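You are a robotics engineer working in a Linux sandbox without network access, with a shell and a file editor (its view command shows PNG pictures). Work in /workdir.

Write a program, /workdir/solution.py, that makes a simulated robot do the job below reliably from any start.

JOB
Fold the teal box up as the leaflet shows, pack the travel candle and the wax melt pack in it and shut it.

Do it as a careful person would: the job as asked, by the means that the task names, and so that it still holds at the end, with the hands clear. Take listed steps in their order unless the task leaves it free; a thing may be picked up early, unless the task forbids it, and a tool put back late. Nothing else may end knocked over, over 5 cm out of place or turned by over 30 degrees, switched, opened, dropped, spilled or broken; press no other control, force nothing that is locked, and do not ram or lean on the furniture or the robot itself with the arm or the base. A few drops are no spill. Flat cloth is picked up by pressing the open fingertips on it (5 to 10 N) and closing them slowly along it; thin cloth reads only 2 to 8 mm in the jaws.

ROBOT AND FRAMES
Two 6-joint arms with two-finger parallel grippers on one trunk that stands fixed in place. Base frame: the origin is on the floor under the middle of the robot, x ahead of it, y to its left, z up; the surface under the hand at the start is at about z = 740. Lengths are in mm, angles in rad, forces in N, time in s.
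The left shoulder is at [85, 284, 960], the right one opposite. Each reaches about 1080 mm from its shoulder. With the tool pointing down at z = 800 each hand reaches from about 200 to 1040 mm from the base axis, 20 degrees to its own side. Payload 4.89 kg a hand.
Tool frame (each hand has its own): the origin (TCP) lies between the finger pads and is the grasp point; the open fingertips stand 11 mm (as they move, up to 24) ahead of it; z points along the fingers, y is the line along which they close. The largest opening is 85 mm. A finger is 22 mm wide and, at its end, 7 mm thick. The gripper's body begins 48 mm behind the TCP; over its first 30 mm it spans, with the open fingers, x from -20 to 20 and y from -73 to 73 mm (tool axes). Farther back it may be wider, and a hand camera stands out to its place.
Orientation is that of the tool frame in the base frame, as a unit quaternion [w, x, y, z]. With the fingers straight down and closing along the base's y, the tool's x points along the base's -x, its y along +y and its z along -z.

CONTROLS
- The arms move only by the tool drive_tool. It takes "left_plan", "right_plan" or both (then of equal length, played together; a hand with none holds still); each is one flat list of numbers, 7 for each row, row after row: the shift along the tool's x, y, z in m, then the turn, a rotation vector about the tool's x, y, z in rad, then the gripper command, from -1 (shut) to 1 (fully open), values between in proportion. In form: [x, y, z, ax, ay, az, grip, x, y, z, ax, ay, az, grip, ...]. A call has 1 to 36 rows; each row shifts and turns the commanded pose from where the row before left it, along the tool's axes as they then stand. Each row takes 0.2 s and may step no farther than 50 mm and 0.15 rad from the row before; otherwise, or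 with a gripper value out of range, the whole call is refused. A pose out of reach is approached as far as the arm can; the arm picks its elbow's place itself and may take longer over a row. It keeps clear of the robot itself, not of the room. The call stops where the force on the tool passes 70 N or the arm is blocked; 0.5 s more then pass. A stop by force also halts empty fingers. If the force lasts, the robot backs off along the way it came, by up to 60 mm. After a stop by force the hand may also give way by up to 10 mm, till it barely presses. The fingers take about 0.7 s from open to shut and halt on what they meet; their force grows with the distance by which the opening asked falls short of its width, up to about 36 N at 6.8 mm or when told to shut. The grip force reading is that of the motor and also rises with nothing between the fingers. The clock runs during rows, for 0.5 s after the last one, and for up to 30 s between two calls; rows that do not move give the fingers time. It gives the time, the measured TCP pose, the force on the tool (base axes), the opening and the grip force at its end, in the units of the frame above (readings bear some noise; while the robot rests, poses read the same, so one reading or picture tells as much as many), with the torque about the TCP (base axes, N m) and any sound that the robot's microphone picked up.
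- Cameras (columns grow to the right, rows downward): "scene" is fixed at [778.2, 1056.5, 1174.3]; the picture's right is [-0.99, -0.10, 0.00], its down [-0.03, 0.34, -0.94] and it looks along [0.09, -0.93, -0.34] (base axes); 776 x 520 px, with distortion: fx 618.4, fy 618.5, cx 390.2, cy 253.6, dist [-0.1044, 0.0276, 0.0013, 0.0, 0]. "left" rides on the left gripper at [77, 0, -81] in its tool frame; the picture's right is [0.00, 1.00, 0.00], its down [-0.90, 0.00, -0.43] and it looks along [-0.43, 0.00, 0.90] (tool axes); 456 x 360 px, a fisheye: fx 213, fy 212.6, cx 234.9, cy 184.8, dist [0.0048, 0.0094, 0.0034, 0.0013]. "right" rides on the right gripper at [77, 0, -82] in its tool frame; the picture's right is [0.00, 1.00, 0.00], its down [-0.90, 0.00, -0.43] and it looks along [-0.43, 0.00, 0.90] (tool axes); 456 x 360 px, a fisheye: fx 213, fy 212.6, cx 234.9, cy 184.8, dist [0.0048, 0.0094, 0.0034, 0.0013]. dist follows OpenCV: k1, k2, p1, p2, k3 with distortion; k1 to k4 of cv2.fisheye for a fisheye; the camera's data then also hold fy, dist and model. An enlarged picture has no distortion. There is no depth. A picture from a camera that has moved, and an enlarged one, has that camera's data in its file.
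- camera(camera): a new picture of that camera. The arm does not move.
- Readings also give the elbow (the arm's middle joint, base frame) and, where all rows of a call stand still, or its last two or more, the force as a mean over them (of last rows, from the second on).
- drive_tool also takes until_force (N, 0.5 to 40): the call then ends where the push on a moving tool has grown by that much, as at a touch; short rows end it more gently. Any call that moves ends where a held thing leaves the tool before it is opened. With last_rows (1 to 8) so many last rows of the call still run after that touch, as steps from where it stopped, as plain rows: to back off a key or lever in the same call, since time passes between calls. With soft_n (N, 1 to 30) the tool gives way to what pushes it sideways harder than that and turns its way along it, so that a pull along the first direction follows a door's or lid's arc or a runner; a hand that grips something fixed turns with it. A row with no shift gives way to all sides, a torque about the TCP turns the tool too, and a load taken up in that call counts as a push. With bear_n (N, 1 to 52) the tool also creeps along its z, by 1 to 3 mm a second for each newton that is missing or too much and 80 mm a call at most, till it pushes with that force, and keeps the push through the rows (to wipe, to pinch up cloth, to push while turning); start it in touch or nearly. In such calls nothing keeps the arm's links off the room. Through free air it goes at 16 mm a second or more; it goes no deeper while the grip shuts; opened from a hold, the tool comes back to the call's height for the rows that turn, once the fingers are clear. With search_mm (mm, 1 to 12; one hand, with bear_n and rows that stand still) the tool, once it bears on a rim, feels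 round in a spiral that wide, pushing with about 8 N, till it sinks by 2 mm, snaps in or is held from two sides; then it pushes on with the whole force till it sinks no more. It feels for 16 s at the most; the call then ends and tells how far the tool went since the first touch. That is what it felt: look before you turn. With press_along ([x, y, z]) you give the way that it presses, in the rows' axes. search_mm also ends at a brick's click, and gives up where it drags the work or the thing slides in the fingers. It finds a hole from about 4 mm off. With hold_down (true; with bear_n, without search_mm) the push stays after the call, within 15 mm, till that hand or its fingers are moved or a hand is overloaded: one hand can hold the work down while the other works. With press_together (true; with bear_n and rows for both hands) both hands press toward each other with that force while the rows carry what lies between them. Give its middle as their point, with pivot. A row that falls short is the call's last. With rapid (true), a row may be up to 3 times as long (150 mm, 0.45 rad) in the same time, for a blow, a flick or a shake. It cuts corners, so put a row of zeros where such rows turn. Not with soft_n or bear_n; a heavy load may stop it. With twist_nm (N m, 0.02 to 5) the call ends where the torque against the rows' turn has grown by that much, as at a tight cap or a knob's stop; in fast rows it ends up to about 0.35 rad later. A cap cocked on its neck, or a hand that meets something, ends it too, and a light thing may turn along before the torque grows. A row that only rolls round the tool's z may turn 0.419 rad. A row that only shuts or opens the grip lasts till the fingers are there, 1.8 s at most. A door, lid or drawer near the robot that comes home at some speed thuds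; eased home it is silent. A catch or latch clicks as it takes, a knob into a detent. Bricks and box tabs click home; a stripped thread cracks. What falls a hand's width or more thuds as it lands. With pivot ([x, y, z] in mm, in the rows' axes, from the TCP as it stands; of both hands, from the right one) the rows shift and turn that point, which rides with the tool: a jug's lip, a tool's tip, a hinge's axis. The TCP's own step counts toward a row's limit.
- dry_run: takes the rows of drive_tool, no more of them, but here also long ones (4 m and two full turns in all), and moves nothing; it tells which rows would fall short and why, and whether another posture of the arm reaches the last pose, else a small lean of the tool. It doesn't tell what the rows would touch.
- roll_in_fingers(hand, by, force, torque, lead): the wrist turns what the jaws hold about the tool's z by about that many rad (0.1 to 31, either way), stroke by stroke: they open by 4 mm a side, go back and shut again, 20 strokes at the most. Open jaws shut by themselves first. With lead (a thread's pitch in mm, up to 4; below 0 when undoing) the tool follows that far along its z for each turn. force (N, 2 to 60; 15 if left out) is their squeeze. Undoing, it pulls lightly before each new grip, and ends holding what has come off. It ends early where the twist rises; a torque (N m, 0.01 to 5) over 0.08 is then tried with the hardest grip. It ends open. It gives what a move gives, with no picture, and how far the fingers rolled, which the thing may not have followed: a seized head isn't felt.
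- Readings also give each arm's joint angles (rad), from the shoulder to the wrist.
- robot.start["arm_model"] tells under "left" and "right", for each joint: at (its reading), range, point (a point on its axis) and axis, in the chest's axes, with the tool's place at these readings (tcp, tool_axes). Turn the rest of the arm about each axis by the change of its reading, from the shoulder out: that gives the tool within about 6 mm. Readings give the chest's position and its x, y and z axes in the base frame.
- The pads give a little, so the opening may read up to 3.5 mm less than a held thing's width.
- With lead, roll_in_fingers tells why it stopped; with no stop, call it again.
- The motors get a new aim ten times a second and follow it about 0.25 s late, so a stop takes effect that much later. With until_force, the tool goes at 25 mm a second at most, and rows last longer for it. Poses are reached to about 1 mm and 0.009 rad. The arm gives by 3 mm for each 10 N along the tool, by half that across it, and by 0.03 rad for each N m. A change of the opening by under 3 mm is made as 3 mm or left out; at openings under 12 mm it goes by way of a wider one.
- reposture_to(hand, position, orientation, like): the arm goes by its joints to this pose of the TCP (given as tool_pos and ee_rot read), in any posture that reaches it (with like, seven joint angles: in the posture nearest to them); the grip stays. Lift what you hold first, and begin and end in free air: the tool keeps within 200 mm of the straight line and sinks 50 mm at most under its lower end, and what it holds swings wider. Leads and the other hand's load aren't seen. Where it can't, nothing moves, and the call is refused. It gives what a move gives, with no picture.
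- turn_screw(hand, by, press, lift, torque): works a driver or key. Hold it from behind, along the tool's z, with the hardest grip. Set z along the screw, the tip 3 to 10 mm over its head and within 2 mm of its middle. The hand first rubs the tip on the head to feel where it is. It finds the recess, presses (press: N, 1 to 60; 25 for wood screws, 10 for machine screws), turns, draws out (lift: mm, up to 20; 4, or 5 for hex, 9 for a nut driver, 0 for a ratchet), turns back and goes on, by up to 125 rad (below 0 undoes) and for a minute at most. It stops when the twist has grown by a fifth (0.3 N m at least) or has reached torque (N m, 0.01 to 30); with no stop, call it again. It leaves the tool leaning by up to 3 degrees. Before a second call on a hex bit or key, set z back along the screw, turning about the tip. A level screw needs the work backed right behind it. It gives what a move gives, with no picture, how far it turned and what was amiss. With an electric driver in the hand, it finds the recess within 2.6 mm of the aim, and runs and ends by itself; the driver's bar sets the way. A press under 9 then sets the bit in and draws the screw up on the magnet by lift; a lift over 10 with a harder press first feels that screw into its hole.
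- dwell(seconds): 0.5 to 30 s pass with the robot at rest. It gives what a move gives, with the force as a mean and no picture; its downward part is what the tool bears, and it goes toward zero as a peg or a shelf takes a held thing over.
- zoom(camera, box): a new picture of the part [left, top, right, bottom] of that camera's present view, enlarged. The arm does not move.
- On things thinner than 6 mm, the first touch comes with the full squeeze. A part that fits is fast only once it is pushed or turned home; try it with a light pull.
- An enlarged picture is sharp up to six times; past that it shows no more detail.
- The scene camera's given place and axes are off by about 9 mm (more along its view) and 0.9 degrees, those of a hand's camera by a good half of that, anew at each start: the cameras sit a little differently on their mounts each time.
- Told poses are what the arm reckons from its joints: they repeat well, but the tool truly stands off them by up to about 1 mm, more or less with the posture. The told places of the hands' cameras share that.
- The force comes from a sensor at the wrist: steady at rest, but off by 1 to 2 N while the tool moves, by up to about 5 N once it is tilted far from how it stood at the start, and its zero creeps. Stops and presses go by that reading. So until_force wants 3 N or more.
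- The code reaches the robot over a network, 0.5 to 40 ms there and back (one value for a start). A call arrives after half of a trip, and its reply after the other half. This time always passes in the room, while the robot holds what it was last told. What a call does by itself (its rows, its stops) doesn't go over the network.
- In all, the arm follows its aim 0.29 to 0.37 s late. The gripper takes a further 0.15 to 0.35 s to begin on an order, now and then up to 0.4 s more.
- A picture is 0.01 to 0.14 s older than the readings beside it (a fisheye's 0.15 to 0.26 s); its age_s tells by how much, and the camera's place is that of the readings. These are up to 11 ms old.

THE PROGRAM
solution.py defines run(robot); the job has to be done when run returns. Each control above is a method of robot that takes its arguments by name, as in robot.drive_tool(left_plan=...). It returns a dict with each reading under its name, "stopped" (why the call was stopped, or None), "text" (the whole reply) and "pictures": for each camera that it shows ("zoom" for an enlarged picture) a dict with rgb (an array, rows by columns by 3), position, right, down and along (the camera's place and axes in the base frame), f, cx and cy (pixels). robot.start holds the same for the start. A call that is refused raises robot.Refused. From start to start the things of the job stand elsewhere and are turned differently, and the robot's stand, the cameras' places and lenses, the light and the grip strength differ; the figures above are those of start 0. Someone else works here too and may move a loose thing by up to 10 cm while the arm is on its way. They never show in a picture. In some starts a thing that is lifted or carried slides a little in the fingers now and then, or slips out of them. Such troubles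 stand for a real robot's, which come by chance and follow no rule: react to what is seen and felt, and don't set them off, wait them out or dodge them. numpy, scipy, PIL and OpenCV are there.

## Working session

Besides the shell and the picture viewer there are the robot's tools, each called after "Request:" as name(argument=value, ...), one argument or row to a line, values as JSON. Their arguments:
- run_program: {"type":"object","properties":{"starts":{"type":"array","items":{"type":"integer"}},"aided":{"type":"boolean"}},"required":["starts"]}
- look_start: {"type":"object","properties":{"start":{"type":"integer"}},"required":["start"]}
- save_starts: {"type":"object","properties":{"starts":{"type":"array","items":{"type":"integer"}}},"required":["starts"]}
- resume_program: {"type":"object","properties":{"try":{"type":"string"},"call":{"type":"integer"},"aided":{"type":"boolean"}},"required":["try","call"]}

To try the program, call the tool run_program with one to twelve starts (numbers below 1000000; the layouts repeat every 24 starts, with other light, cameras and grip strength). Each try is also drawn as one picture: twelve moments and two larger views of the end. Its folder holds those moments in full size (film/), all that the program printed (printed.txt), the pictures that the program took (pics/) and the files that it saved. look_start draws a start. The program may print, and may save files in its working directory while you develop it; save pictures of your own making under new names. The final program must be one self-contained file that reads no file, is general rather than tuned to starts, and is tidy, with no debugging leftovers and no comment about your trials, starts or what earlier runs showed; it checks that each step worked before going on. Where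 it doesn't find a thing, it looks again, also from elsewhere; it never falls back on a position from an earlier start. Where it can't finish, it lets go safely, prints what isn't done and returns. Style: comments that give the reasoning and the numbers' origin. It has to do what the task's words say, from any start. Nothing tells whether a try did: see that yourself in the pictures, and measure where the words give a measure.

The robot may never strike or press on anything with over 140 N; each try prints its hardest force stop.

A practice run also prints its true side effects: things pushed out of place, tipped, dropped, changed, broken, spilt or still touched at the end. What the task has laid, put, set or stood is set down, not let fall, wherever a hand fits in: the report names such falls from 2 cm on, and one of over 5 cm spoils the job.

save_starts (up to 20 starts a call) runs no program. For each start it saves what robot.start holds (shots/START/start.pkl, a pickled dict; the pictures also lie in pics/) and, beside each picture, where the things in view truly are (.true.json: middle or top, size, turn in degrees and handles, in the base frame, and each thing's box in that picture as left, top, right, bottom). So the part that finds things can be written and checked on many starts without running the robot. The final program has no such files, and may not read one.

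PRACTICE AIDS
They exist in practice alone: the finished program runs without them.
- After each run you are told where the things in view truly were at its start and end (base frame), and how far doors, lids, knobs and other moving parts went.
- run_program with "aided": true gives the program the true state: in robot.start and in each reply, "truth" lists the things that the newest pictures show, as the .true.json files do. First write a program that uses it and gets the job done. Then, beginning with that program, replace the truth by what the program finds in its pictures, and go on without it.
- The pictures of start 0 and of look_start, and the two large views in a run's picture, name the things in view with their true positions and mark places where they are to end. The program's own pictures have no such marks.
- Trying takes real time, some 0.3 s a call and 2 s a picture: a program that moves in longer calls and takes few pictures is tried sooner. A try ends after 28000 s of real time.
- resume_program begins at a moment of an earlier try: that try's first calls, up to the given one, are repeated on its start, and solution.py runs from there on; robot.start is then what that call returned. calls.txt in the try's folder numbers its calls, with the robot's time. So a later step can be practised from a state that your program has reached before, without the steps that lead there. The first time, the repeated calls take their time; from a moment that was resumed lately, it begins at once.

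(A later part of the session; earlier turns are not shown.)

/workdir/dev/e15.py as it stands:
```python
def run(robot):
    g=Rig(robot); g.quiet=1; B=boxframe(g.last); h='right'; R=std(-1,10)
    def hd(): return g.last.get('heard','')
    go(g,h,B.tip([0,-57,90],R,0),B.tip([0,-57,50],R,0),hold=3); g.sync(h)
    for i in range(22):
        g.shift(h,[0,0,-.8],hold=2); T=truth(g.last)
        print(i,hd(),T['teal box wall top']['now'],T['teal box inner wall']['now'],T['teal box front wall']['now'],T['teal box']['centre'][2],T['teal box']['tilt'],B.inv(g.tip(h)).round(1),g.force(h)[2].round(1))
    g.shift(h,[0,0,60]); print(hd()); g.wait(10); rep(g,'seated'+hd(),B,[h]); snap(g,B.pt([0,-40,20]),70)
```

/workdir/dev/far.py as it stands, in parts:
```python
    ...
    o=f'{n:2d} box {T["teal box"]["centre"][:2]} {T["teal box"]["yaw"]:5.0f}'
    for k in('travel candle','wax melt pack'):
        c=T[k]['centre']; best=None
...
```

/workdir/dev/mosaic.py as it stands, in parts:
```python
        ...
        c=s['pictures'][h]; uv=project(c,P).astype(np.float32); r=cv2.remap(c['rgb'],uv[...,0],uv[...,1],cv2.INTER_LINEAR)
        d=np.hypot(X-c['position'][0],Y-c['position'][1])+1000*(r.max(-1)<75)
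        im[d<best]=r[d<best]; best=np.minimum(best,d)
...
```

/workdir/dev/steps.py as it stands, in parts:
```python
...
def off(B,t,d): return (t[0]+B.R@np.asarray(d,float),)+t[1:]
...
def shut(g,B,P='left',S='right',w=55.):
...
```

```bash
mkdir -p /workdir/sol; cd /workdir; cat > sol/a_geometry.py <<'E'
"""Fold the teal mailer box, pack the candle and the wax melts in it and shut it.

A flat card gives the fingers no hold, so the blank is slid until the panels to be raised hang
over the table's near edge. One hand then holds the card down while the other lifts a panel from
below. The hand cameras fit a hinged model of the box before and after every fold.

Lengths are in mm, angles in degrees, forces in N. The box frame has its origin on the table under
the middle of the base, x along the front wall and y toward the lid.
"""
import itertools
import re
from collections import namedtuple

import cv2
import numpy as np
from scipy.optimize import least_squares
from scipy.spatial.transform import Rotation

TABLE = 740.0  # height of the table top, from the robot's description
CARD = 3.0     # thickness of the board; its creases hinge at half of that
HANDS = {"left": 1, "right": -1}  # sign of the base's y on each hand's own side


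class Trouble(Exception):
    """A step has failed in a way that trying again does not mend."""


# ---------------------------------------------------------------- frames and tool poses

def vec(*values):
    return np.array(values, float)


def heading(azimuth):
    return vec(np.cos(np.radians(azimuth)), np.sin(np.radians(azimuth)), 0)


def spin(axis, angle):
    return cv2.Rodrigues(np.radians(angle) * np.asarray(axis, float))[0]


def wrap(angle, period=360):
    return (angle + period / 2) % period - period / 2


X, Y, Z = np.eye(3)


def aim(camera, lean=0, toward=0):
    """Tool down with its camera toward one azimuth, and the wrist leaning toward another."""
    return spin(heading(toward + 90), lean) @ spin(Z, camera) @ np.diag([1.0, -1.0, -1.0])


def from_side(side, lean, back=0):
    """Tool leaning out over the box's left (-1) or right (1), and by `back` toward its lid.

    The camera faces inward, where it stays clear of the card and sees the whole box.
    """
    return spin(X, -back) @ aim(90 + 90 * side, lean, 90 - 90 * side)


def tip_ahead(width):
    """The fingers swing on 57.5 mm links: the tips lead the TCP by 11 mm open and 24 mm shut."""
    return np.sqrt(57.5 ** 2 - (width / 2 - 5.7) ** 2) - 33.1


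class Pose(namedtuple("Pose", "tcp rot width")):
    def moved(self, shift):
        return self._replace(tcp=self.tcp + shift)

    def opened(self, width):
        return self._replace(width=width)

    @property
    def tip(self):
        return self.tcp + self.rot[:, 2] * tip_ahead(self.width)


class Frame:
    """A place and a turn on the table top."""

    def __init__(self, x, y, yaw):
        self.origin, self.yaw, self.rot = vec(x, y, TABLE), yaw, spin(Z, yaw)

    @classmethod
    def through(cls, local, world, yaw):
        """The frame with this yaw that brings a point of its own to a point of the table."""
        return cls(*(world - spin(Z, yaw) @ local)[:2], yaw)

    def world(self, points):
        return np.asarray(points, float) @ self.rot.T + self.origin

    def local(self, points):
        return (points - self.origin) @ self.rot

    def pose(self, tip, rot, width=0.0):
        """The tool pose that puts the middle of the fingertips at a point of this frame."""
        rot = self.rot @ rot
        return Pose(self.world(tip) - rot[:, 2] * tip_ahead(width), rot, width)

    def shifted(self, pose, *shift):
        return pose.moved(self.rot @ vec(*shift))


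BASE = Frame(0, 0, 0)


# ---------------------------------------------------------------- the box as hinged panels

Panel = namedtuple("Panel", "parent crease outward outline")


def named(side, part):
    return ("left " if side < 0 else "right ") + part


def make_panels():
    """The flat blank, measured in enlarged pictures of it. Parents precede their children."""
    def strip(y0, half0, y1, half1):
        return [(half0, y0), (half1, y1), (-half1, y1), (-half0, y0)]

    panels = {
        "base": (None, (0, 0), (0, 1), strip(-64, 81.5, 64, 81.5)),
        "front wall": ("base", (0, -64), (0, -1), strip(-64, 82, -105.3, 82)),
        "wall top": ("front wall", (0, -105.3), (0, -1), strip(-105.3, 79, -112.1, 79)),
        "inner wall": ("wall top", (0, -112.1), (0, -1), strip(-112.1, 79, -152, 76)),
        "back wall": ("base", (0, 64), (0, 1), strip(64, 82, 105.3, 82)),
        "lid": ("back wall", (0, 105.3), (0, 1), strip(105.3, 78, 223.2, 78)),
        "lid flap": ("lid", (0, 223.2), (0, 1), strip(223.2, 72, 256, 60.5)),
    }
    for side in (-1, 1):
        wall = named(side, "side")
        for part, parent, crease, outward, outline in (
            ("side", "base", (81.5, 0), (1, 0), [(81.5, -61), (123, -61), (123, 61), (81.5, 61)]),
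            ("front ear", wall, (103, -61), (0, -1),
             [(85, -61), (121.5, -61), (121.5, -93), (111, -113.5), (85, -113.5)]),
            ("back ear", wall, (103, 61), (0, 1),
             [(85, 61), (121.5, 61), (121.5, 90), (112, 108.5), (85, 108.5)]),
            ("lid wing", "lid", (77, 165), (1, 0),
             [(77, 109), (80, 109), (90, 113.5), (100, 126), (110.5, 146), (110.5, 204), (77, 216.5)]),
            ("tab", "inner wall", (44, -152), (0, -1), [(27, -152), (61, -152), (58, -155), (30, -155)]),
        ):
            shape = (np.array(points) * (side, 1) for points in (crease, outward, outline))
            panels[named(side, part)] = (parent, *shape)
    return {name: Panel(parent, vec(*crease, CARD / 2), vec(*outward, 0), np.array(outline, float))
            for name, (parent, crease, outward, outline) in panels.items()}


PANELS = make_panels()
NAMES = list(PANELS)
BALANCE = vec(0, 50, 0)  # the flat blank's centre of area


def fold_up(angles):
    """For each panel, the rotation and shift that take its flat points into the box frame."""
    placed = {None: (np.eye(3), np.zeros(3))}
    for name, panel in PANELS.items():
        rot, shift = placed[panel.parent]
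        if angles.get(name):
            hinge = spin((panel.outward[1], -panel.outward[0], 0), angles[name])
            rot, shift = rot @ hinge, shift + rot @ (panel.crease - hinge @ panel.crease)
        placed[name] = rot, shift
    return placed


def carried_by(name):
    """A panel and all that hang on it."""
    return [name] + [n for child in NAMES if PANELS[child].parent == name for n in carried_by(child)]


def edges_of(name):
    """Start, end and outward normal of each edge of a panel, which is convex."""
    outline = PANELS[name].outline
    for a, b in zip(outline, np.roll(outline, -1, 0)):
        normal = vec(b[1] - a[1], a[0] - b[0]) / np.linalg.norm(b - a)
        yield a, b, normal * np.sign(normal @ (a - outline.mean(0)))


def finger_skin(both):
    """Points on the last 60 mm of both shut fingers, or of one finger, from its pad's tip."""
    heights = np.arange(60.0)
    half_x = np.interp(heights, [0, 37, 45], [11, 11, 19.5])
    half_y = np.interp(heights, [0, 2, 7, 14, 37, 45, 60], [5.5, 7.5, 9, 15, 17, 30, 42])
    ticks = np.linspace(-1, 1, 9)
    return np.array([(x * u, y * (v if both else (v + 1) / 2), -h)
                     for h, x, y in zip(heights, half_x, half_y) for u in ticks for v in ticks
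                     if h == 0 or 1 in (abs(u), abs(v))])


SHUT_FINGERS, ONE_FINGER = finger_skin(True), finger_skin(False)


def bearing(name, angles, spot, rot, skin=SHUT_FINGERS):
    """Where the tip is when the fingers lie against a panel's outer face, over a flat spot of it."""
    turn, shift = fold_up(angles)[name]
    points = skin @ (turn.T @ rot).T + vec(*spot, 0)
    over = np.all([(points[:, :2] - a) @ normal < 0 for a, _, normal in edges_of(name)], axis=0)
    return shift + turn @ vec(*spot, -points[over, 2].max())


Box = namedtuple("Box", "frame angles")
E
cat > sol/b_vision.py <<'E'


# ---------------------------------------------------------------- pictures

def gripper_hulls(width):
    """Convex pieces that enclose a gripper, in its tool frame: fingers and links, then the rest."""
    def block(*levels):
        return np.array([(x, y, z) for z, xs, ys in levels
                         for x in np.linspace(*xs, 4) for y in np.linspace(*ys, 4)])

    tip, hulls = tip_ahead(width), []
    for side in (-1, 1):
        pad, back = side * (width / 2 - 1), side * (width / 2 + 17)
        hulls.append(block((tip + 1, (-12, 12), (pad, back - side * 7)), (tip - 14, (-12, 12), (pad, back)),
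                           (tip - 45, (-13, 13), (pad, back))))
        hulls.append(block((tip - 36, (-21, 21), (pad, back + side * 6)), (-55, (-21, 21), (0, side * 75)),
                           (-85, (-40, 40), (0, side * 75))))
    return hulls, [block((-50, (-40, 40), (-45, 45)), (-300, (-66, 50), (-60, 60))),
                   block((-65, (60, 100), (-25, 25)), (-130, (30, 100), (-25, 25)))]


class View:
    """A hand camera's picture, with the error of that camera's mount taken out."""

    def __init__(self, picture, hand, poses, mount):
        self.hand, self.rgb = hand, picture["rgb"].astype(np.float32)
        self.told = vec(*picture["position"]), np.array([picture[k] for k in ("right", "down", "along")]).T
        self.focal, self.centre = vec(picture["f"], picture["fy"]), vec(picture["cx"], picture["cy"])
        self.bend = np.r_[picture["dist"][::-1], 1]
        self.remount(mount)
        # Green exceeds red by a third of their sum or more on the teal print, in light and shade,
        # and not at all on the table, the floor, the robot and the board's brown cut edges.
        red, green = np.moveaxis(cv2.GaussianBlur(self.rgb, (0, 0), 0.6)[..., :2], -1, 0)
        self.excess = green - red
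        self.teal = np.clip((self.excess / (green + red + 8) - 0.07) / 0.2, 0, 1)
        self.clear = self.unhidden(poses)

    def remount(self, mount):
        """`mount` is the camera's shift (mm) and turn (degrees) in its own told axes."""
        position, axes = self.told
        self.position, self.axes = position + axes @ mount[:3], axes @ spin(mount[3:], 1)

    def unhidden(self, poses):
        """1 within the lens's round field where no gripper is in the way, else 0."""
        clear = np.zeros(self.teal.shape, np.uint8)
        cv2.circle(clear, tuple(int(c) for c in self.centre), int(1.04 * self.focal[0]), 1, -1)
        for hand, pose in poses.items():
            fingers, rest = gripper_hulls(pose.width)
            for hull in fingers + ([] if hand == self.hand else rest):
                points = hull @ pose.rot.T + pose.tcp
                points = points[(points - self.position) @ self.axes[:, 2] > 0]
                if len(points):
                    cv2.fillConvexPoly(clear, cv2.convexHull(self.pixels(points).astype(np.int32)), 0)
        # The margin covers a mount that is still uncorrected: 5 mm at the fingers' 110 mm.
        return cv2.erode(clear, np.ones((11, 11), np.uint8), borderValue=0).astype(np.float32)

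    def pixels(self, points):
        p = (points - self.position) @ self.axes
        radius = np.maximum(np.hypot(p[..., 0], p[..., 1]), 1e-9)
        theta = np.minimum(np.arctan2(radius, p[..., 2]), 1.5)
        scale = theta * np.polyval(self.bend, theta ** 2) / radius
        return p[..., :2] * scale[..., None] * self.focal + self.centre

    def rays(self, pixels):
        p = (pixels - self.centre) / self.focal
        radius = np.maximum(np.hypot(p[:, 0], p[:, 1]), 1e-9)
        ticks = np.linspace(0, 1.5, 150)
        theta = np.interp(radius, ticks * np.polyval(self.bend, ticks ** 2), ticks)
        return np.c_[p * (np.sin(theta) / radius)[:, None], np.cos(theta)] @ self.axes.T


def sample(image, pixels):
    """An image's values at a table of pixel positions; 0 outside it."""
    return cv2.remap(image, pixels.astype(np.float32), None, cv2.INTER_LINEAR)


def from_above(view, xs, ys, height):
    """The colours on a level grid (x down the rows), and where they can be trusted."""
    x, y = np.meshgrid(xs, ys, indexing="ij")
    pixels = view.pixels(np.dstack([x, y, np.full_like(x, TABLE + height)]))
    return sample(view.rgb, pixels), sample(view.clear, pixels) > 0.99


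def find_table_edge(views):
    """The x of the table's near edge, which runs along y: a step from grey floor to warm wood."""
    xs, scores = np.arange(400.0, 720.0), []
    for view in views:
        rgb, clear = from_above(view, xs, np.arange(-500.0, 500.0, 4), 0)
        plain = clear & (rgb.min(-1) > 70) & (rgb[..., 0] > 0.85 * rgb[..., 1])
        shade = np.log(rgb + 5)
        steps = np.ma.array(shade[10:] - shade[:-10], mask=np.dstack([~(plain[10:] & plain[:-10])] * 3))
        step = np.ma.median(steps, axis=1).filled(0)
        score = abs(step.mean(1)) + 3 * (step[:, 0] - step[:, 2])
        scores.append(cv2.GaussianBlur(score[:, None], (0, 0), 2)[:, 0])
    # Lines on the floor shift from view to view; only the edge is a step in all of them.
    return xs[5 + np.min(scores, axis=0).argmax()]


# ---------------------------------------------------------------- the candle and the wax melts

Item = namedtuple("Item", "name width length height coloured")
CANDLE = Item("travel candle", 53, 53, 28, lambda r, g, b: (b > 1.35 * g + 5) & (r > 1.15 * g))
WAX = Item("wax melt pack", 42, 80, 22, lambda r, g, b: (g > 1.7 * b + 10) & (r > g) & (g > 0.68 * r))


def find_item(item, views):
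    """The item's frame (x across its width) from the view that shows it best, or None."""
    cell, found = 1.5, []
    xs, ys = np.arange(430.0, 1200.0, cell), np.arange(-650.0, 650.0, cell)
    for view in views:
        # Seen at a slant, a block's outline is still centred on it at half its height.
        rgb, clear = from_above(view, xs, ys, item.height / 2)
        mask = (item.coloured(*np.moveaxis(rgb, -1, 0)) & clear).astype(np.uint8)
        mask = cv2.morphologyEx(mask, cv2.MORPH_OPEN, np.ones((3, 3), np.uint8))
        # The wax pack's white label, 40 mm long, may cut its yellow in two.
        groups = cv2.connectedComponentsWithStats(cv2.dilate(mask, np.ones((31, 31), np.uint8)))
        for label in np.flatnonzero(groups[2][1:, cv2.CC_STAT_AREA] > 2000) + 1:
            cells = np.argwhere((groups[1] == label) & (mask > 0))
            middle, size, yaw = cv2.minAreaRect((cells * cell + (xs[0], ys[0])).astype(np.float32))
            slant = np.linalg.norm(middle - view.position[:2]) / (view.position[2] - TABLE)
            over = np.sort(size) - (item.width, item.length)
            if over.min() < -22 or over.max() > 12 + item.height * slant or len(cells) < 300:
                continue
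            around = np.clip(cells[::5, None] + [(4, 4), (4, -4), (-4, 4), (-4, -4)], 0, np.subtract(mask.shape, 1))
            cut = not clear[around[..., 0], around[..., 1]].all()
            found.append((slant + 2 * cut, Frame(*middle, yaw + 90 * (size[0] > size[1]))))
    return min(found, key=lambda f: f[0])[1] if found else None


# ---------------------------------------------------------------- fitting the box to pictures

def make_rims(spacing=5.0):
    """Points along both faces' outlines: their panels, flat places, tangents and outward normals."""
    rims = []
    for index, name in enumerate(NAMES):
        for a, b, normal in edges_of(name):
            count = int(np.linalg.norm(b - a) / spacing)
            for share, z in itertools.product((np.arange(count) + 0.5) / max(count, 1), (0, CARD)):
                rims.append((index, *(a + share * (b - a)), z, -normal[1], normal[0], 0, *normal, 0))
    rims = np.array(rims)
    return rims[:, 0].astype(int), rims[:, 1:4], rims[:, 4:7], rims[:, 7:]


def make_slabs():
    """Each panel as half spaces (normal, offset), and whether that face is printed or a cut edge."""
    slabs = []
    for name, panel in PANELS.items():
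        creases = [p for p in PANELS.values() if p.parent == name] + [panel] * bool(panel.parent)
        faces = [(0, 0, 1, CARD, 1), (0, 0, -1, 0, 1)]
        for a, b, normal in edges_of(name):
            creased = any(abs((end - p.crease[:2]) @ p.outward[:2]).max() < 1.5
                          for p in creases for end in [np.array([a, b])])
            faces.append((*normal, 0, normal @ a, creased and name != "inner wall"))
        slabs.append(faces + faces[:1] * (9 - len(faces)))
    slabs = np.array(slabs, float)
    return slabs[..., :3], slabs[..., 3], slabs[..., 4] > 0


RIM_PANEL, RIM_POINT, RIM_ALONG, RIM_OUT = make_rims()
SLAB_NORMAL, SLAB_OFFSET, SLAB_PRINTED = make_slabs()


def placed_in_base(box):
    placed = fold_up(box.angles)
    return (box.frame.rot @ np.array([placed[name][0] for name in NAMES]),
            box.frame.world([placed[name][1] for name in NAMES]))


def rim_points(placed, rims, offset=0):
    panel = RIM_PANEL[rims]
    return np.einsum("nij,nj->ni", placed[0][panel], RIM_POINT[rims] + offset) + placed[1][panel]


def shows_print(placed, view, pixels):
    """Whether the ray of each pixel first meets a printed face of the model."""
    normals = np.einsum("pij,pkj->pki", placed[0], SLAB_NORMAL)
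    room = SLAB_OFFSET - np.einsum("pki,pi->pk", normals, view.position - placed[1])
    rate = np.tensordot(view.rays(pixels), normals, (1, 2)) + 1e-12
    distance = room / rate
    entries = np.where(rate < 0, distance, 0)
    entry = entries.max(2)
    entry[entry >= np.where(rate > 0, distance, np.inf).min(2)] = np.inf
    rays, first = np.arange(len(pixels)), entry.argmin(1)
    return np.isfinite(entry[rays, first]) & SLAB_PRINTED[first, entries[rays, first].argmax(1)]


def visible_rims(box, view, names=NAMES):
    """The rim points at which this view should show teal ending, their pixels and outward normals."""
    placed = placed_in_base(box)
    rims = np.flatnonzero(np.isin(RIM_PANEL, [NAMES.index(name) for name in names]))
    pixels, along, out = (view.pixels(rim_points(placed, rims, d)) for d in (0, RIM_ALONG[rims], RIM_OUT[rims]))
    normals = (along - pixels)[:, ::-1] * (1, -1)
    normals *= (np.sign((normals * (out - pixels)).sum(1)) / np.linalg.norm(normals, axis=1))[:, None]
    keep = np.flatnonzero(sample(view.clear, pixels[None])[0] > 0.99)
    # The change must lie at this very rim, and be wide enough on both sides to show.
    for offset in (0.2, -0.2, 1.2, -1.5):
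        keep = keep[shows_print(placed, view, pixels[keep] + offset * normals[keep]) == (offset < 0)]
    return rims[keep], pixels[keep], normals[keep]


def profiles(image, pixels, normals, offsets):
    if not len(pixels):
        return np.zeros((0, len(offsets)))
    return sample(image, pixels[:, None] + np.asarray(offsets)[:, None] * normals[:, None])


def support(box, views, names=NAMES):
    """For each rim point that should show, how plainly teal ends there (0 to 1)."""
    drops = [profiles(view.teal, *visible_rims(box, view, names)[1:], [-2.5, -1.5, 0.7, 1.5]) for view in views]
    drops = np.concatenate(drops)
    return np.clip(drops[:, :2].max(1) - drops[:, 2:].min(1), 0, 1)


def match_rims(box, view, reach):
    """The visible rims that have an end of teal within `reach` pixels, and where that is."""
    rims, pixels, normals = visible_rims(box, view)
    offsets = np.arange(-reach - 2, reach + 2.1, 0.5)
    teal, excess, clear = (profiles(im, pixels, normals, offsets) for im in (view.teal, view.excess, view.clear))
    drop = (teal[:, :-8] - np.minimum(teal[:, 6:-2], teal[:, 8:])) * clear[:, 4:-4]
    slope = np.maximum(excess[:, 3:-5] - excess[:, 5:-3], 0)
    nearness = 1 - 0.5 * abs(offsets[4:-4]) / reach
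    best = ((drop > 0.4) * slope * nearness).argmax(1)
    # The excess of green mixes linearly across a blurred edge, so its slope is centred on it.
    weight = slope ** 2 * (abs(np.arange(slope.shape[1]) - best[:, None]) <= 3) + 1e-9
    found = pixels + normals * (weight @ offsets[4:-4] / weight.sum(1))[:, None]
    good = drop[np.arange(len(rims)), best] > 0.4
    return rims[good], found[good], normals[good]


def fit_box(box, views, hinges=(), mounts=None, reaches=(7, 4, 2.5)):
    """Move the model, turn the named hinges and, if given, correct the mounts, to match the rims."""
    hands = list(mounts or ())
    start = np.r_[box.frame.origin[:2], box.frame.yaw, [box.angles[name] for name in hinges],
                  np.ravel([mounts[hand] for hand in hands])]
    # What the pictures leave open stays near its start: these are the errors to be expected.
    spread = np.r_[15, 15, 8, [8] * len(hinges), ([5] * 3 + [0.6] * 3) * len(hands)]

    def apply(values):
        for hand, mount in zip(hands, values[3 + len(hinges):].reshape(-1, 6)):
            mounts[hand] = mount
        for view in views if hands else ():
            view.remount(mounts[view.hand])
        return Box(Frame(*values[:3]), {**box.angles, **dict(zip(hinges, values[3:]))})

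    def misfit(values, matches):
        placed = placed_in_base(apply(values))
        gaps = [((view.pixels(rim_points(placed, rims)) - found) * normals).sum(1)
                for view, (rims, found, normals) in zip(views, matches)]
        return np.concatenate(gaps + [(values - start) / spread])

    values = start
    for reach in reaches:
        matches = [match_rims(apply(values), view, reach) for view in views]
        values = least_squares(misfit, values, args=(matches,), loss="cauchy", f_scale=reach / 4,
                               x_scale=spread, max_nfev=12).x
    return apply(values)


def search_box(box, views, span, turn):
    """The pose, within +-span mm and +-turn degrees, that best keeps the model inside the teal."""
    rims = np.arange(0, len(RIM_PANEL), 13)
    points = rim_points(placed_in_base(Box(BASE, box.angles)), rims, -3 * RIM_OUT[rims]) - TABLE * Z - BALANCE
    # What is hidden or beyond the picture speaks neither for a pose nor against it.
    evidence = [(view.teal - 0.6) * view.clear for view in views]

    def scores(poses):
        cos, sin = np.cos(np.radians(poses[:, 2:])), np.sin(np.radians(poses[:, 2:]))
        x, y, z = points.T
        world = np.dstack([poses[:, :1] + cos * x - sin * y, poses[:, 1:2] + sin * x + cos * y, TABLE + z + 0 * cos])
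        return sum(sample(image, view.pixels(world)).sum(1) for image, view in zip(evidence, views))

    def grid(*counts):
        return np.array(list(itertools.product(*(range(-n, n + 1) for n in counts))))

    step = vec(24, 24, 12)
    poses = vec(*box.frame.world(BALANCE)[:2], box.frame.yaw) + step * grid(span // 24, span // 24, turn // 12)
    # Many poses stay in the race at first, as the blank turned end for end fits nearly as well.
    for kept in (60, 30, 10, 3):
        best = poses[np.argsort(-np.concatenate([scores(part) for part in np.array_split(poses, 8)]))[:kept]]
        step = step / 2
        poses = np.unique((best[:, None] + step * grid(1, 1, 1)).reshape(-1, 3), axis=0)
    x, y, yaw = poses[scores(poses).argmax()]
    return Box(Frame.through(BALANCE, vec(x, y, 0), yaw), box.angles)


def scan_hinge(box, views, name, low, high):
    """The box with one hinge at the angle, from low to high, that the pictures bear out best."""
    trials = [Box(box.frame, {**box.angles, name: angle}) for angle in np.arange(low, high + 1, 3.0)]
    return max(trials, key=lambda trial: (support(trial, views, carried_by(name)) - 0.35).sum())
E
cat > dev/off.py <<'E'
import sys,json,glob,pickle,time
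exec(open('/workdir/sol/a_geometry.py').read()); exec(open('/workdir/sol/b_vision.py').read())
def q2R(q): return Rotation.from_quat([q[1],q[2],q[3],q[0]]).as_matrix()
def overlay(box,view,s=2):
    im=view.rgb[...,::-1].copy(); im[view.clear<.5]*=.6; im[view.clear<.5,2]+=50; im=cv2.resize(np.clip(im,0,255).astype(np.uint8),None,fx=s,fy=s,interpolation=cv2.INTER_CUBIC)
    if box is not None:
        r,p,n=visible_rims(box,view); sp=support(box,[view])
        for a,b in zip(p,sp): cv2.circle(im,tuple(int(round(x)) for x in (a+.5)*s-.5),1,(0,255,255) if b>.4 else (0,0,255),-1)
    return im
def sheet(ims,nc=2,fn='/workdir/pics/sheet.png'):
    ims=list(ims)
    while len(ims)%nc: ims.append(ims[0]*0)
    cv2.imwrite(fn,np.vstack([np.hstack(ims[i:i+nc]) for i in range(0,len(ims),nc)]))
E
cat > dev/t1.py <<'E'
exec(open('/workdir/dev/off.py').read())
ims=[]
for n in range(24):
    s=pickle.load(open(f'shots/{n}/start.pkl','rb')); T={}
    for f in glob.glob(f'shots/{n}/pics/*.true.json'):
        for t in json.load(open(f))['things']: T[t['name']]=t
    poses={h:Pose(vec(*s[h+'_tool_pos']),q2R(s[h+'_ee_rot']),85) for h in HANDS}
    views=[View(s['pictures'][h],h,poses,np.zeros(6)) for h in HANDS]
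    t0=time.time(); e=find_table_edge(views); t1=time.time()
    b=search_box(Box(Frame(760,-50,0),{}),views,300,180); t2=time.time(); b2=fit_box(b,views); t3=time.time()
    c=T['teal box']; er=lambda f,c,p=360:np.r_[f.origin[:2]-c['centre'][:2],wrap(f.yaw-c['yaw'],p)].round(0).tolist()
    o=[(lambda f:f and er(f,T[i.name],180))(find_item(i,views)) for i in(CANDLE,WAX)]; t4=time.time()
    sp=support(b2,views)
    print(n,e,er(b.frame,c),er(b2.frame,c),len(sp),(sp>.4).mean().round(2),o,np.diff([t0,t1,t2,t3,t4]).round(1))
    if n in(0,9): ims+=[overlay(b2,v) for v in views]
sheet(ims)
E
python3 dev/t1.py
```

```text
0 577.0 [-84.0, 25.0, 180.0] [-95.0, 35.0, -176.0] 494 0.37 [[-4.0, 0.0, 52.0], [0.0, 5.0, 0.0]] [0.1 0.7 0.1 0.3]
1 575.0 [-38.0, 84.0, -179.0] [-34.0, 97.0, 179.0] 533 0.39 [[2.0, -1.0, 23.0], None] [0.1 0.7 0.1 0.3]
2 577.0 [21.0, -5.0, 4.0] [2.0, -4.0, 0.0] 486 0.87 [[3.0, 1.0, 23.0], [2.0, -4.0, 1.0]] [0.1 0.7 0.1 0.3]
3 527.0 [2.0, -6.0, -4.0] [-4.0, -13.0, -1.0] 574 0.59 [None, None] [0.1 0.8 0.2 0.3]
4 471.0 [12.0, 3.0, -6.0] [-7.0, 4.0, -0.0] 503 0.76 [[-7.0, -1.0, -62.0], [-4.0, 4.0, 0.0]] [0.1 0.7 0.1 0.3]
5 531.0 [11.0, 0.0, 1.0] [7.0, 1.0, 0.0] 436 0.76 [[8.0, 4.0, -82.0], [15.0, -5.0, -0.0]] [0.1 0.7 0.1 0.3]
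6 579.0 [1.0, 0.0, 0.0] [0.0, 0.0, 0.0] 627 0.86 [None, None] [0.1 0.7 0.1 0.3]
7 576.0 [1.0, 1.0, 1.0] [-1.0, -1.0, 1.0] 604 0.89 [[-4.0, -4.0, 42.0], None] [0.1 0.7 0.1 0.3]
8 524.0 [56.0, -75.0, -176.0] [50.0, -93.0, -178.0] 570 0.32 [None, [10.0, 3.0, -0.0]] [0.1 0.7 0.1 0.3]
9 525.0 [-49.0, -63.0, 178.0] [-61.0, -78.0, -178.0] 664 0.25 [[2.0, 3.0, -37.0], None] [0.1 0.7 0.1 0.3]
10 529.0 [17.0, -5.0, -2.0] [-2.0, -6.0, -0.0] 368 0.56 [[-2.0, -21.0, 40.0], None] [0.1 0.7 0.1 0.3]
11 536.0 [21.0, -3.0, 8.0] [6.0, -4.0, 0.0] 382 0.67 [[10.0, -12.0, 4.0], [0.0, -3.0, -0.0]] [0.1 0.7 0.1 0.3]
12 578.0 [50.0, 117.0, 175.0] [42.0, 121.0, 175.0] 516 0.32 [[-1.0, -0.0, -61.0], None] [0.1 0.7 0.1 0.3]
13 624.0 [0.0, 2.0, 2.0] [-3.0, -3.0, 0.0] 545 0.89 [None, None] [0.1 0.7 0.1 0.3]
14 574.0 [-60.0, -61.0, -179.0] [-69.0, -64.0, -178.0] 397 0.35 [None, [10.0, -1.0, 2.0]] [0.1 0.8 0.1 0.3]
15 531.0 [17.0, -1.0, 12.0] [6.0, 1.0, 3.0] 418 0.39 [[14.0, -13.0, 12.0], [9.0, 4.0, -1.0]] [0.1 0.7 0.1 0.3]
16 516.0 [-72.0, 47.0, 178.0] [-87.0, 50.0, 177.0] 300 0.56 [[-7.0, 17.0, -64.0], [0.0, -4.0, 0.0]] [0.1 0.7 0.1 0.3]
17 567.0 [12.0, -10.0, 4.0] [-6.0, 1.0, -1.0] 273 0.9 [[11.0, 4.0, -3.0], None] [0.1 0.7 0.1 0.3]
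18 567.0 [4.0, -5.0, 0.0] [-4.0, -8.0, 2.0] 543 0.5 [[-7.0, -6.0, -86.0], None] [0.1 0.7 0.1 0.3]
19 481.0 [33.0, 8.0, -3.0] [19.0, 7.0, 1.0] 318 0.37 [[-2.0, -2.0, 50.0], [-3.0, 15.0, 1.0]] [0.1 0.7 0.1 0.2]
20 567.0 [22.0, 80.0, 178.0] [18.0, 97.0, 176.0] 394 0.46 [[-13.0, 3.0, -81.0], [-10.0, 6.0, 0.0]] [0.  0.5 0.1 0.2]
21 525.0 [24.0, -3.0, -2.0] [-1.0, -5.0, -0.0] 448 0.77 [[14.0, 1.0, 50.0], [-5.0, -5.0, 0.0]] [0.  0.7 0.1 0.3]
22 529.0 [27.0, 2.0, -7.0] [4.0, -5.0, -0.0] 380 0.9 [[3.0, -6.0, -4.0], [4.0, -1.0, 0.0]] [0.1 0.7 0.1 0.3]
23 525.0 [20.0, 9.0, 1.0] [1.0, 5.0, 1.0] 442 0.83 [[14.0, -0.0, 64.0], [6.0, 5.0, 1.0]] [0.  0.7 0.1 0.3]
```

View /workdir/pics/sheet.png

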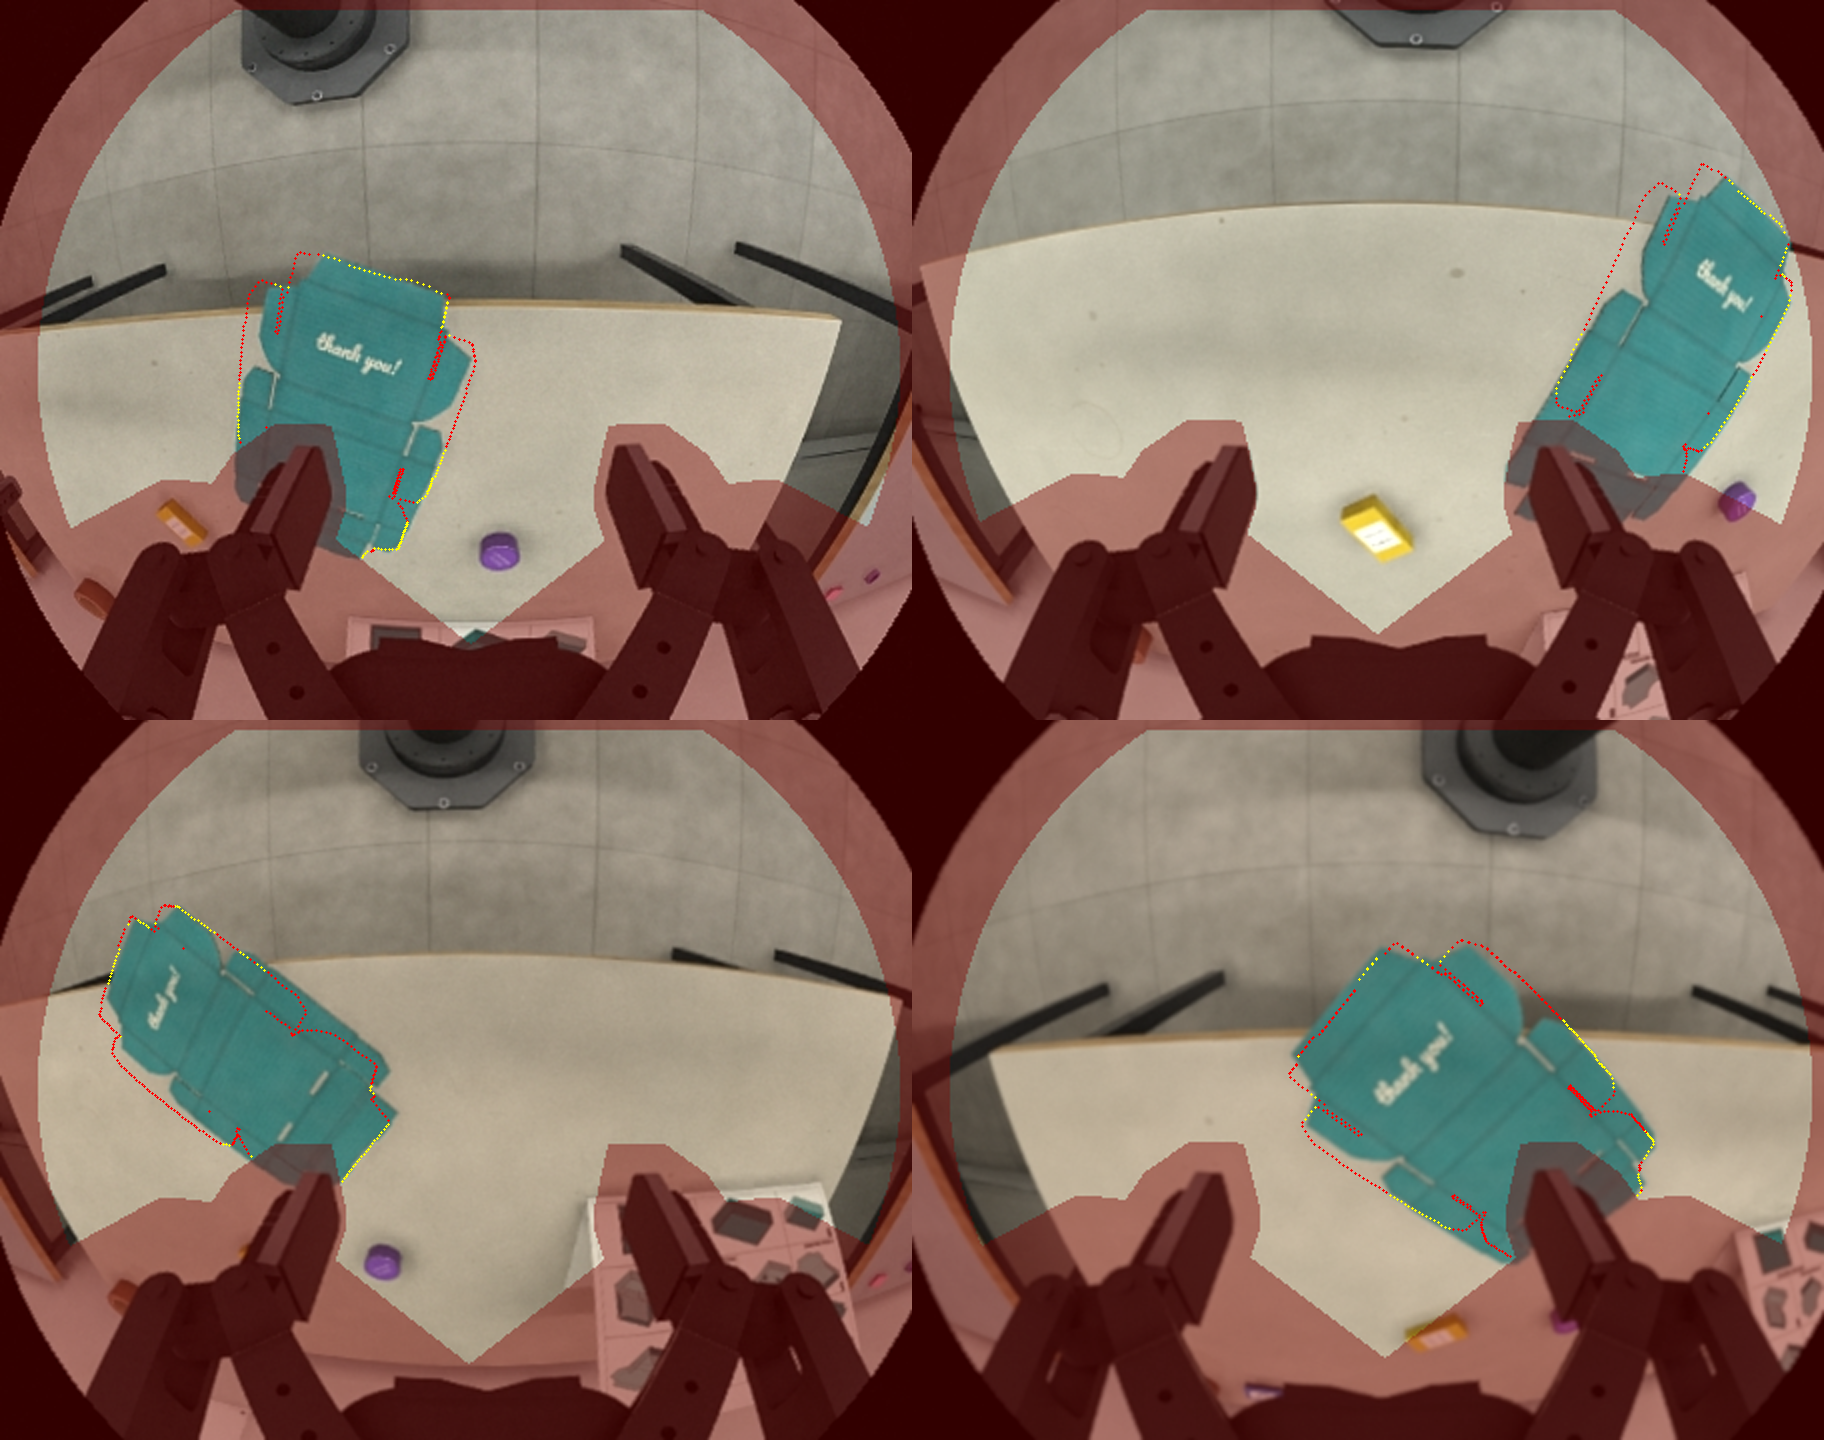

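```bash
cd /workdir; python3 - <<'E'
s=open('sol/b_vision.py').read()
a=s.index('def search_box'); b=s.index('def scan_hinge')
s=s[:a]+'''def search_box(box, views, span, turn):
    """The pose, within +-span mm and +-turn degrees, with teal inside its outline and none outside."""
    placed, rims = placed_in_base(box), np.arange(0, len(RIM_PANEL), 7)
    probes = []
    for view in views:
        inner, outer = (rim_points(placed, rims, d * RIM_OUT[rims]) for d in (-8, 8))
        rim = ~shows_print(placed, view, view.pixels(outer)) & shows_print(placed, view, view.pixels(inner))
        points = box.frame.local(np.r_[inner[rim], outer[rim]]) - BALANCE
        # What is hidden or beyond the picture speaks neither for a pose nor against it.
        probes.append((view, points.T, np.repeat([1, -1], rim.sum()), (view.teal - 0.5) * view.clear))

    def scores(poses):
        cos, sin = np.cos(np.radians(poses[:, 2:])), np.sin(np.radians(poses[:, 2:]))
        total = np.zeros(len(poses))
        for view, (x, y, z), sign, evidence in probes:
            world = [poses[:, :1] + cos * x - sin * y, poses[:, 1:2] + sin * x + cos * y, TABLE + z + 0 * cos]
            total += sample(evidence, view.pixels(np.dstack(world))) @ sign if len(sign) else 0
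        return total

    def grid(*counts):
        return np.array(list(itertools.product(*(range(-n, n + 1) for n in counts))))

    step = vec(20, 20, 10)
    poses = vec(*box.frame.world(BALANCE)[:2], box.frame.yaw) + step * grid(span // 20, span // 20, turn // 10)
    # Many poses stay in the race at first, as the blank turned end for end fits nearly as well.
    for kept in (100, 40, 10, 3):
        best = poses[np.argsort(-np.concatenate([scores(part) for part in np.array_split(poses, 16)]))[:kept]]
        step = step / 2
        poses = np.unique((best[:, None] + step * grid(1, 1, 1)).reshape(-1, 3), axis=0)
    x, y, yaw = poses[scores(poses).argmax()]
    return Box(Frame.through(BALANCE, vec(x, y, 0), yaw), box.angles)


'''+s[b:]
open('sol/b_vision.py','w').write(s)
E
sed -i 's/b2=fit_box(b,views)/M={h:np.zeros(6) for h in HANDS}; b2=fit_box(b,views,mounts=M,reaches=(12,7,4,2.5))/; s/,o,np.diff/,np.diff/' dev/t1.py; python3 dev/t1.py
```

```text
0 577.0 [-1.0, 1.0, -0.0] [1.0, 1.0, 0.0] 463 0.98 [0.1 1.8 0.2 0.3]
1 575.0 [0.0, 3.0, 0.0] [2.0, -2.0, 0.0] 557 0.95 [0.  1.6 0.2 0.3]
2 577.0 [-0.0, -5.0, 1.0] [-2.0, -2.0, 0.0] 485 0.96 [0.  1.7 0.2 0.3]
3 527.0 [0.0, -4.0, 0.0] [3.0, -0.0, -0.0] 573 0.98 [0.1 1.7 0.3 0.3]
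4 471.0 [-9.0, 2.0, -0.0] [-11.0, 3.0, -0.0] 499 0.93 [0.1 1.6 0.2 0.3]
5 531.0 [11.0, 1.0, 0.0] [6.0, 1.0, 0.0] 442 0.88 [0.  1.8 0.2 0.3]
6 579.0 [2.0, 5.0, 0.0] [6.0, -1.0, 0.0] 615 0.97 [0.  1.6 0.5 0.3]
7 576.0 [-3.0, -0.0, 0.0] [3.0, -2.0, 1.0] 612 0.96 [0.1 1.6 0.4 0.3]
8 524.0 [-3.0, -6.0, 0.0] [4.0, -5.0, 0.0] 570 0.97 [0.  1.4 0.3 0.3]
9 525.0 [3.0, 1.0, 0.0] [3.0, -3.0, -0.0] 625 0.98 [0.  1.4 0.3 0.3]
10 529.0 [-0.0, -10.0, -1.0] [-0.0, -7.0, -0.0] 372 0.99 [0.  1.6 0.2 0.3]
11 536.0 [6.0, -7.0, 1.0] [7.0, -11.0, -0.0] 359 0.99 [0.  1.4 0.2 0.3]
12 578.0 [-3.0, 3.0, -0.0] [-0.0, 2.0, 0.0] 564 0.97 [0.  1.5 0.2 0.3]
13 624.0 [-5.0, -1.0, -0.0] [-2.0, 1.0, 0.0] 554 0.91 [0.1 1.5 0.2 0.3]
14 574.0 [6.0, 3.0, -1.0] [1.0, -0.0, -0.0] 304 0.99 [0.1 1.4 0.1 0.2]
15 531.0 [9.0, 5.0, 0.0] [-0.0, 3.0, 0.0] 391 0.97 [0.  1.2 0.1 0.2]
16 516.0 [-1.0, 1.0, 1.0] [-6.0, -1.0, 1.0] 297 0.96 [0.  1.2 0.1 0.2]
17 567.0 [-1.0, 1.0, -0.0] [-4.0, 3.0, -0.0] 272 0.97 [0.  1.3 0.1 0.3]
18 567.0 [-2.0, -5.0, 1.0] [-6.0, -3.0, 0.0] 542 0.97 [0.  1.4 0.2 0.3]
19 481.0 [1.0, 8.0, -0.0] [-1.0, 4.0, 0.0] 360 0.94 [0.  1.4 0.2 0.3]
20 567.0 [-8.0, -1.0, 0.0] [-3.0, -2.0, 0.0] 419 0.97 [0.  1.5 0.2 0.3]
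21 525.0 [3.0, -6.0, -0.0] [-0.0, -1.0, -0.0] 433 0.94 [0.  1.4 0.2 0.3]
22 529.0 [3.0, -5.0, -0.0] [2.0, -8.0, 0.0] 381 0.94 [0.  1.4 0.2 0.3]
23 525.0 [3.0, 3.0, 1.0] [0.0, 3.0, 0.0] 428 0.97 [0.1 1.3 0.1 0.2]
```

Request:
run_program(
  starts=[4],
  aided=true,
)

```text
start 4: the program ran to its end; ended at 64 s after 37 calls; force stops 0; side effects: none; picture: runs/041_start4/film.png
truly, at the start (base frame, mm): teal box middle [694.0, 57.0, 741.0], turned -86.0 degrees; travel candle middle [719.0, 297.0, 754.0], turned 152.0 degrees; teal box inside top [695.0, 57.0, 743.0], turned -86.0 degrees; wax melt pack middle [886.0, -186.0, 751.0], turned -28.0 degrees; teal box right side middle [701.0, -45.0, 741.0], turned to 0.0 degrees (shut 90.0, open 0.0); teal box right front ear middle [614.0, -50.0, 741.0], turned to -0.0 degrees (shut 90.0, open 0.0); teal box left front ear middle [600.0, 153.0, 741.0], turned to -0.0 degrees (shut 90.0, open 0.0); teal box right back ear middle [784.0, -39.0, 741.0], turned to 0.0 degrees (shut 90.0, open 0.0); teal box left side middle [687.0, 159.0, 741.0], turned to 0.0 degrees (shut 90.0, open 0.0); teal box left back ear middle [770.0, 165.0, 741.0], turned to 0.0 degrees (shut 90.0, open 0.0); teal box right lid wing middle [866.0, -23.0, 741.0], turned to 0.0 degrees (shut 90.0, open 0.0); teal box front wall middle [609.0, 51.0, 741.0], turned to -0.0 degrees (shut 90.0, open 0.0); teal box wall top middle [585.0, 50.0, 741.0], turned to -0.0 degrees (shut 90.0, open 0.0); teal box inner wall middle [562.0, 48.0, 741.0], turned to 0.0 degrees (shut 90.0, open 0.0); teal box back wall middle [778.0, 63.0, 741.0], turned to -0.0 degrees (shut 90.0, open 0.0); teal box left lid wing middle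 [854.0, 161.0, 741.0], turned to 0.0 degrees (shut 90.0, open 0.0)
truly, at the end (base frame, mm): teal box middle [694.0, 57.0, 741.0], turned -86.0 degrees; travel candle middle [586.0, 340.0, 754.0], turned 152.0 degrees; teal box inside top [695.0, 57.0, 743.0], turned -86.0 degrees; wax melt pack middle [589.0, -344.0, 751.0], turned -28.0 degrees; teal box left front ear middle [600.0, 153.0, 741.0], turned to -0.0 degrees (shut 90.0, open 0.0); teal box left side middle [687.0, 159.0, 741.0], turned to 0.0 degrees (shut 90.0, open 0.0); teal box inner wall middle [562.0, 48.0, 741.0], turned to 0.0 degrees (shut 90.0, open 0.0); teal box left back ear middle [770.0, 165.0, 741.0], turned to 0.0 degrees (shut 90.0, open 0.0); teal box wall top middle [585.0, 50.0, 741.0], turned to -0.0 degrees (shut 90.0, open 0.0); teal box front wall middle [609.0, 51.0, 741.0], turned to -0.0 degrees (shut 90.0, open 0.0); teal box right front ear middle [614.0, -50.0, 741.0], turned to -0.0 degrees (shut 90.0, open 0.0); teal box right side middle [701.0, -45.0, 741.0], turned to 0.0 degrees (shut 90.0, open 0.0); teal box left lid wing middle [854.0, 161.0, 741.0], turned to 0.0 degrees (shut 90.0, open 0.0); teal box back wall middle [778.0, 63.0, 741.0], turned to -0.0 degrees (shut 90.0, open 0.0); teal box right back ear middle [784.0, -39.0, 741.0], turned to 0.0 degrees (shut 90.0, open 0.0)
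truly, parts that move: teal box right side turns from 90 (shut) to 0 (open) degrees: 0 at the start, 0 to 0 on the way, 0 at the end; teal box right front ear turns from 90 (shut) to 0 (open) degrees: -0 at the start, -0 to -0 on the way, -0 at the end; teal box left front ear turns from 90 (shut) to 0 (open) degrees: -0 at the start, -0 to -0 on the way, -0 at the end; teal box right back ear turns from 90 (shut) to 0 (open) degrees: 0 at the start, 0 to 0 on the way, 0 at the end; teal box left side turns from 90 (shut) to 0 (open) degrees: 0 at the start, 0 to 0 on the way, 0 at the end; teal box left back ear turns from 90 (shut) to 0 (open) degrees: 0 at the start, 0 to 0 on the way, 0 at the end; teal box right lid wing turns from 90 (shut) to 0 (open) degrees: 0 at the start, 0 to 0 on the way, 0 at the end; teal box front wall turns from 90 (shut) to 0 (open) degrees: -0 at the start, -0 to -0 on the way, -0 at the end
## 0 find the box and the goods c0 t0 real0
c10 t14 survey edge 481.0 (214,58,-86) err(-0.7,0.8,-0.0)
   mounts {'left': [3.2, 10.3, -5.3, 0.2, 0.0, -0.1], 'right': [-5.2, 9.2, 10.7, 0.2, 0.5, 0.4]}
   c10 items tra[720.0, 298.0] err[1.0, 1.0] z14 wax[887.0, -185.0] err[1.0, 1.0],0 z11
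## 1 put the goods aside c10 t14 real40
   c17 picked travel candle left w52.8 F19.9 lean0
   c24 items tra[590.0, 342.0] err[4.0, 2.0] z14 wax[887.0, -185.0] err[1.0, 1.0],0 z11
   c30 picked wax melt pack right w41.2 F18.1 lean0
   c37 items tra[590.0, 342.0] err[4.0, 2.0] z14 wax[592.0, -342.0] err[3.0, 2.0],0 z11
## 2 raise the sides c37 t64 real196
FAILED TypeError("can't multiply sequence by non-int of type 'numpy.bool'")
n self.strokes(goal) if arms.can(
                 ~~~~^^^^^^^^^^^^^^^^^^^^^^^^^^^^^^^^^^^^^^^^^^^^^^^^^^^^^^^^^^^^^^^^
        {hand: [path[0].moved(110 * Z)] + path[::2] for hand, path in paths.items()})), (None, None))
        ^^^^^^^^^^^^^^^^^^^^^^^^^^^^^^^^^^^^^^^^^^^^^^^^^^^^^^^^^^^^^^^^^^^^^^^^^^^^^^^^^^^^^^^^^^^^^
  File "solution.py", line 880, in <genexpr>
    end, paths = next(((end, paths) for end, paths in self.strokes(goal) if arms.can(
                                                      ~~~~~~~~~~~~^^^^^^
  File "solution.py", line 857, in strokes
    routes = [[goal]] * (abs(turn) < 25) + [[hub[0], hub[1], goal]] * (abs(turn) <= 90)
             ~~~~~~~~~^~~~~~~~~~~~~~~~~~

c37 t64 end (214,58,-86) err(-0.7,0.8,-0.0)
```

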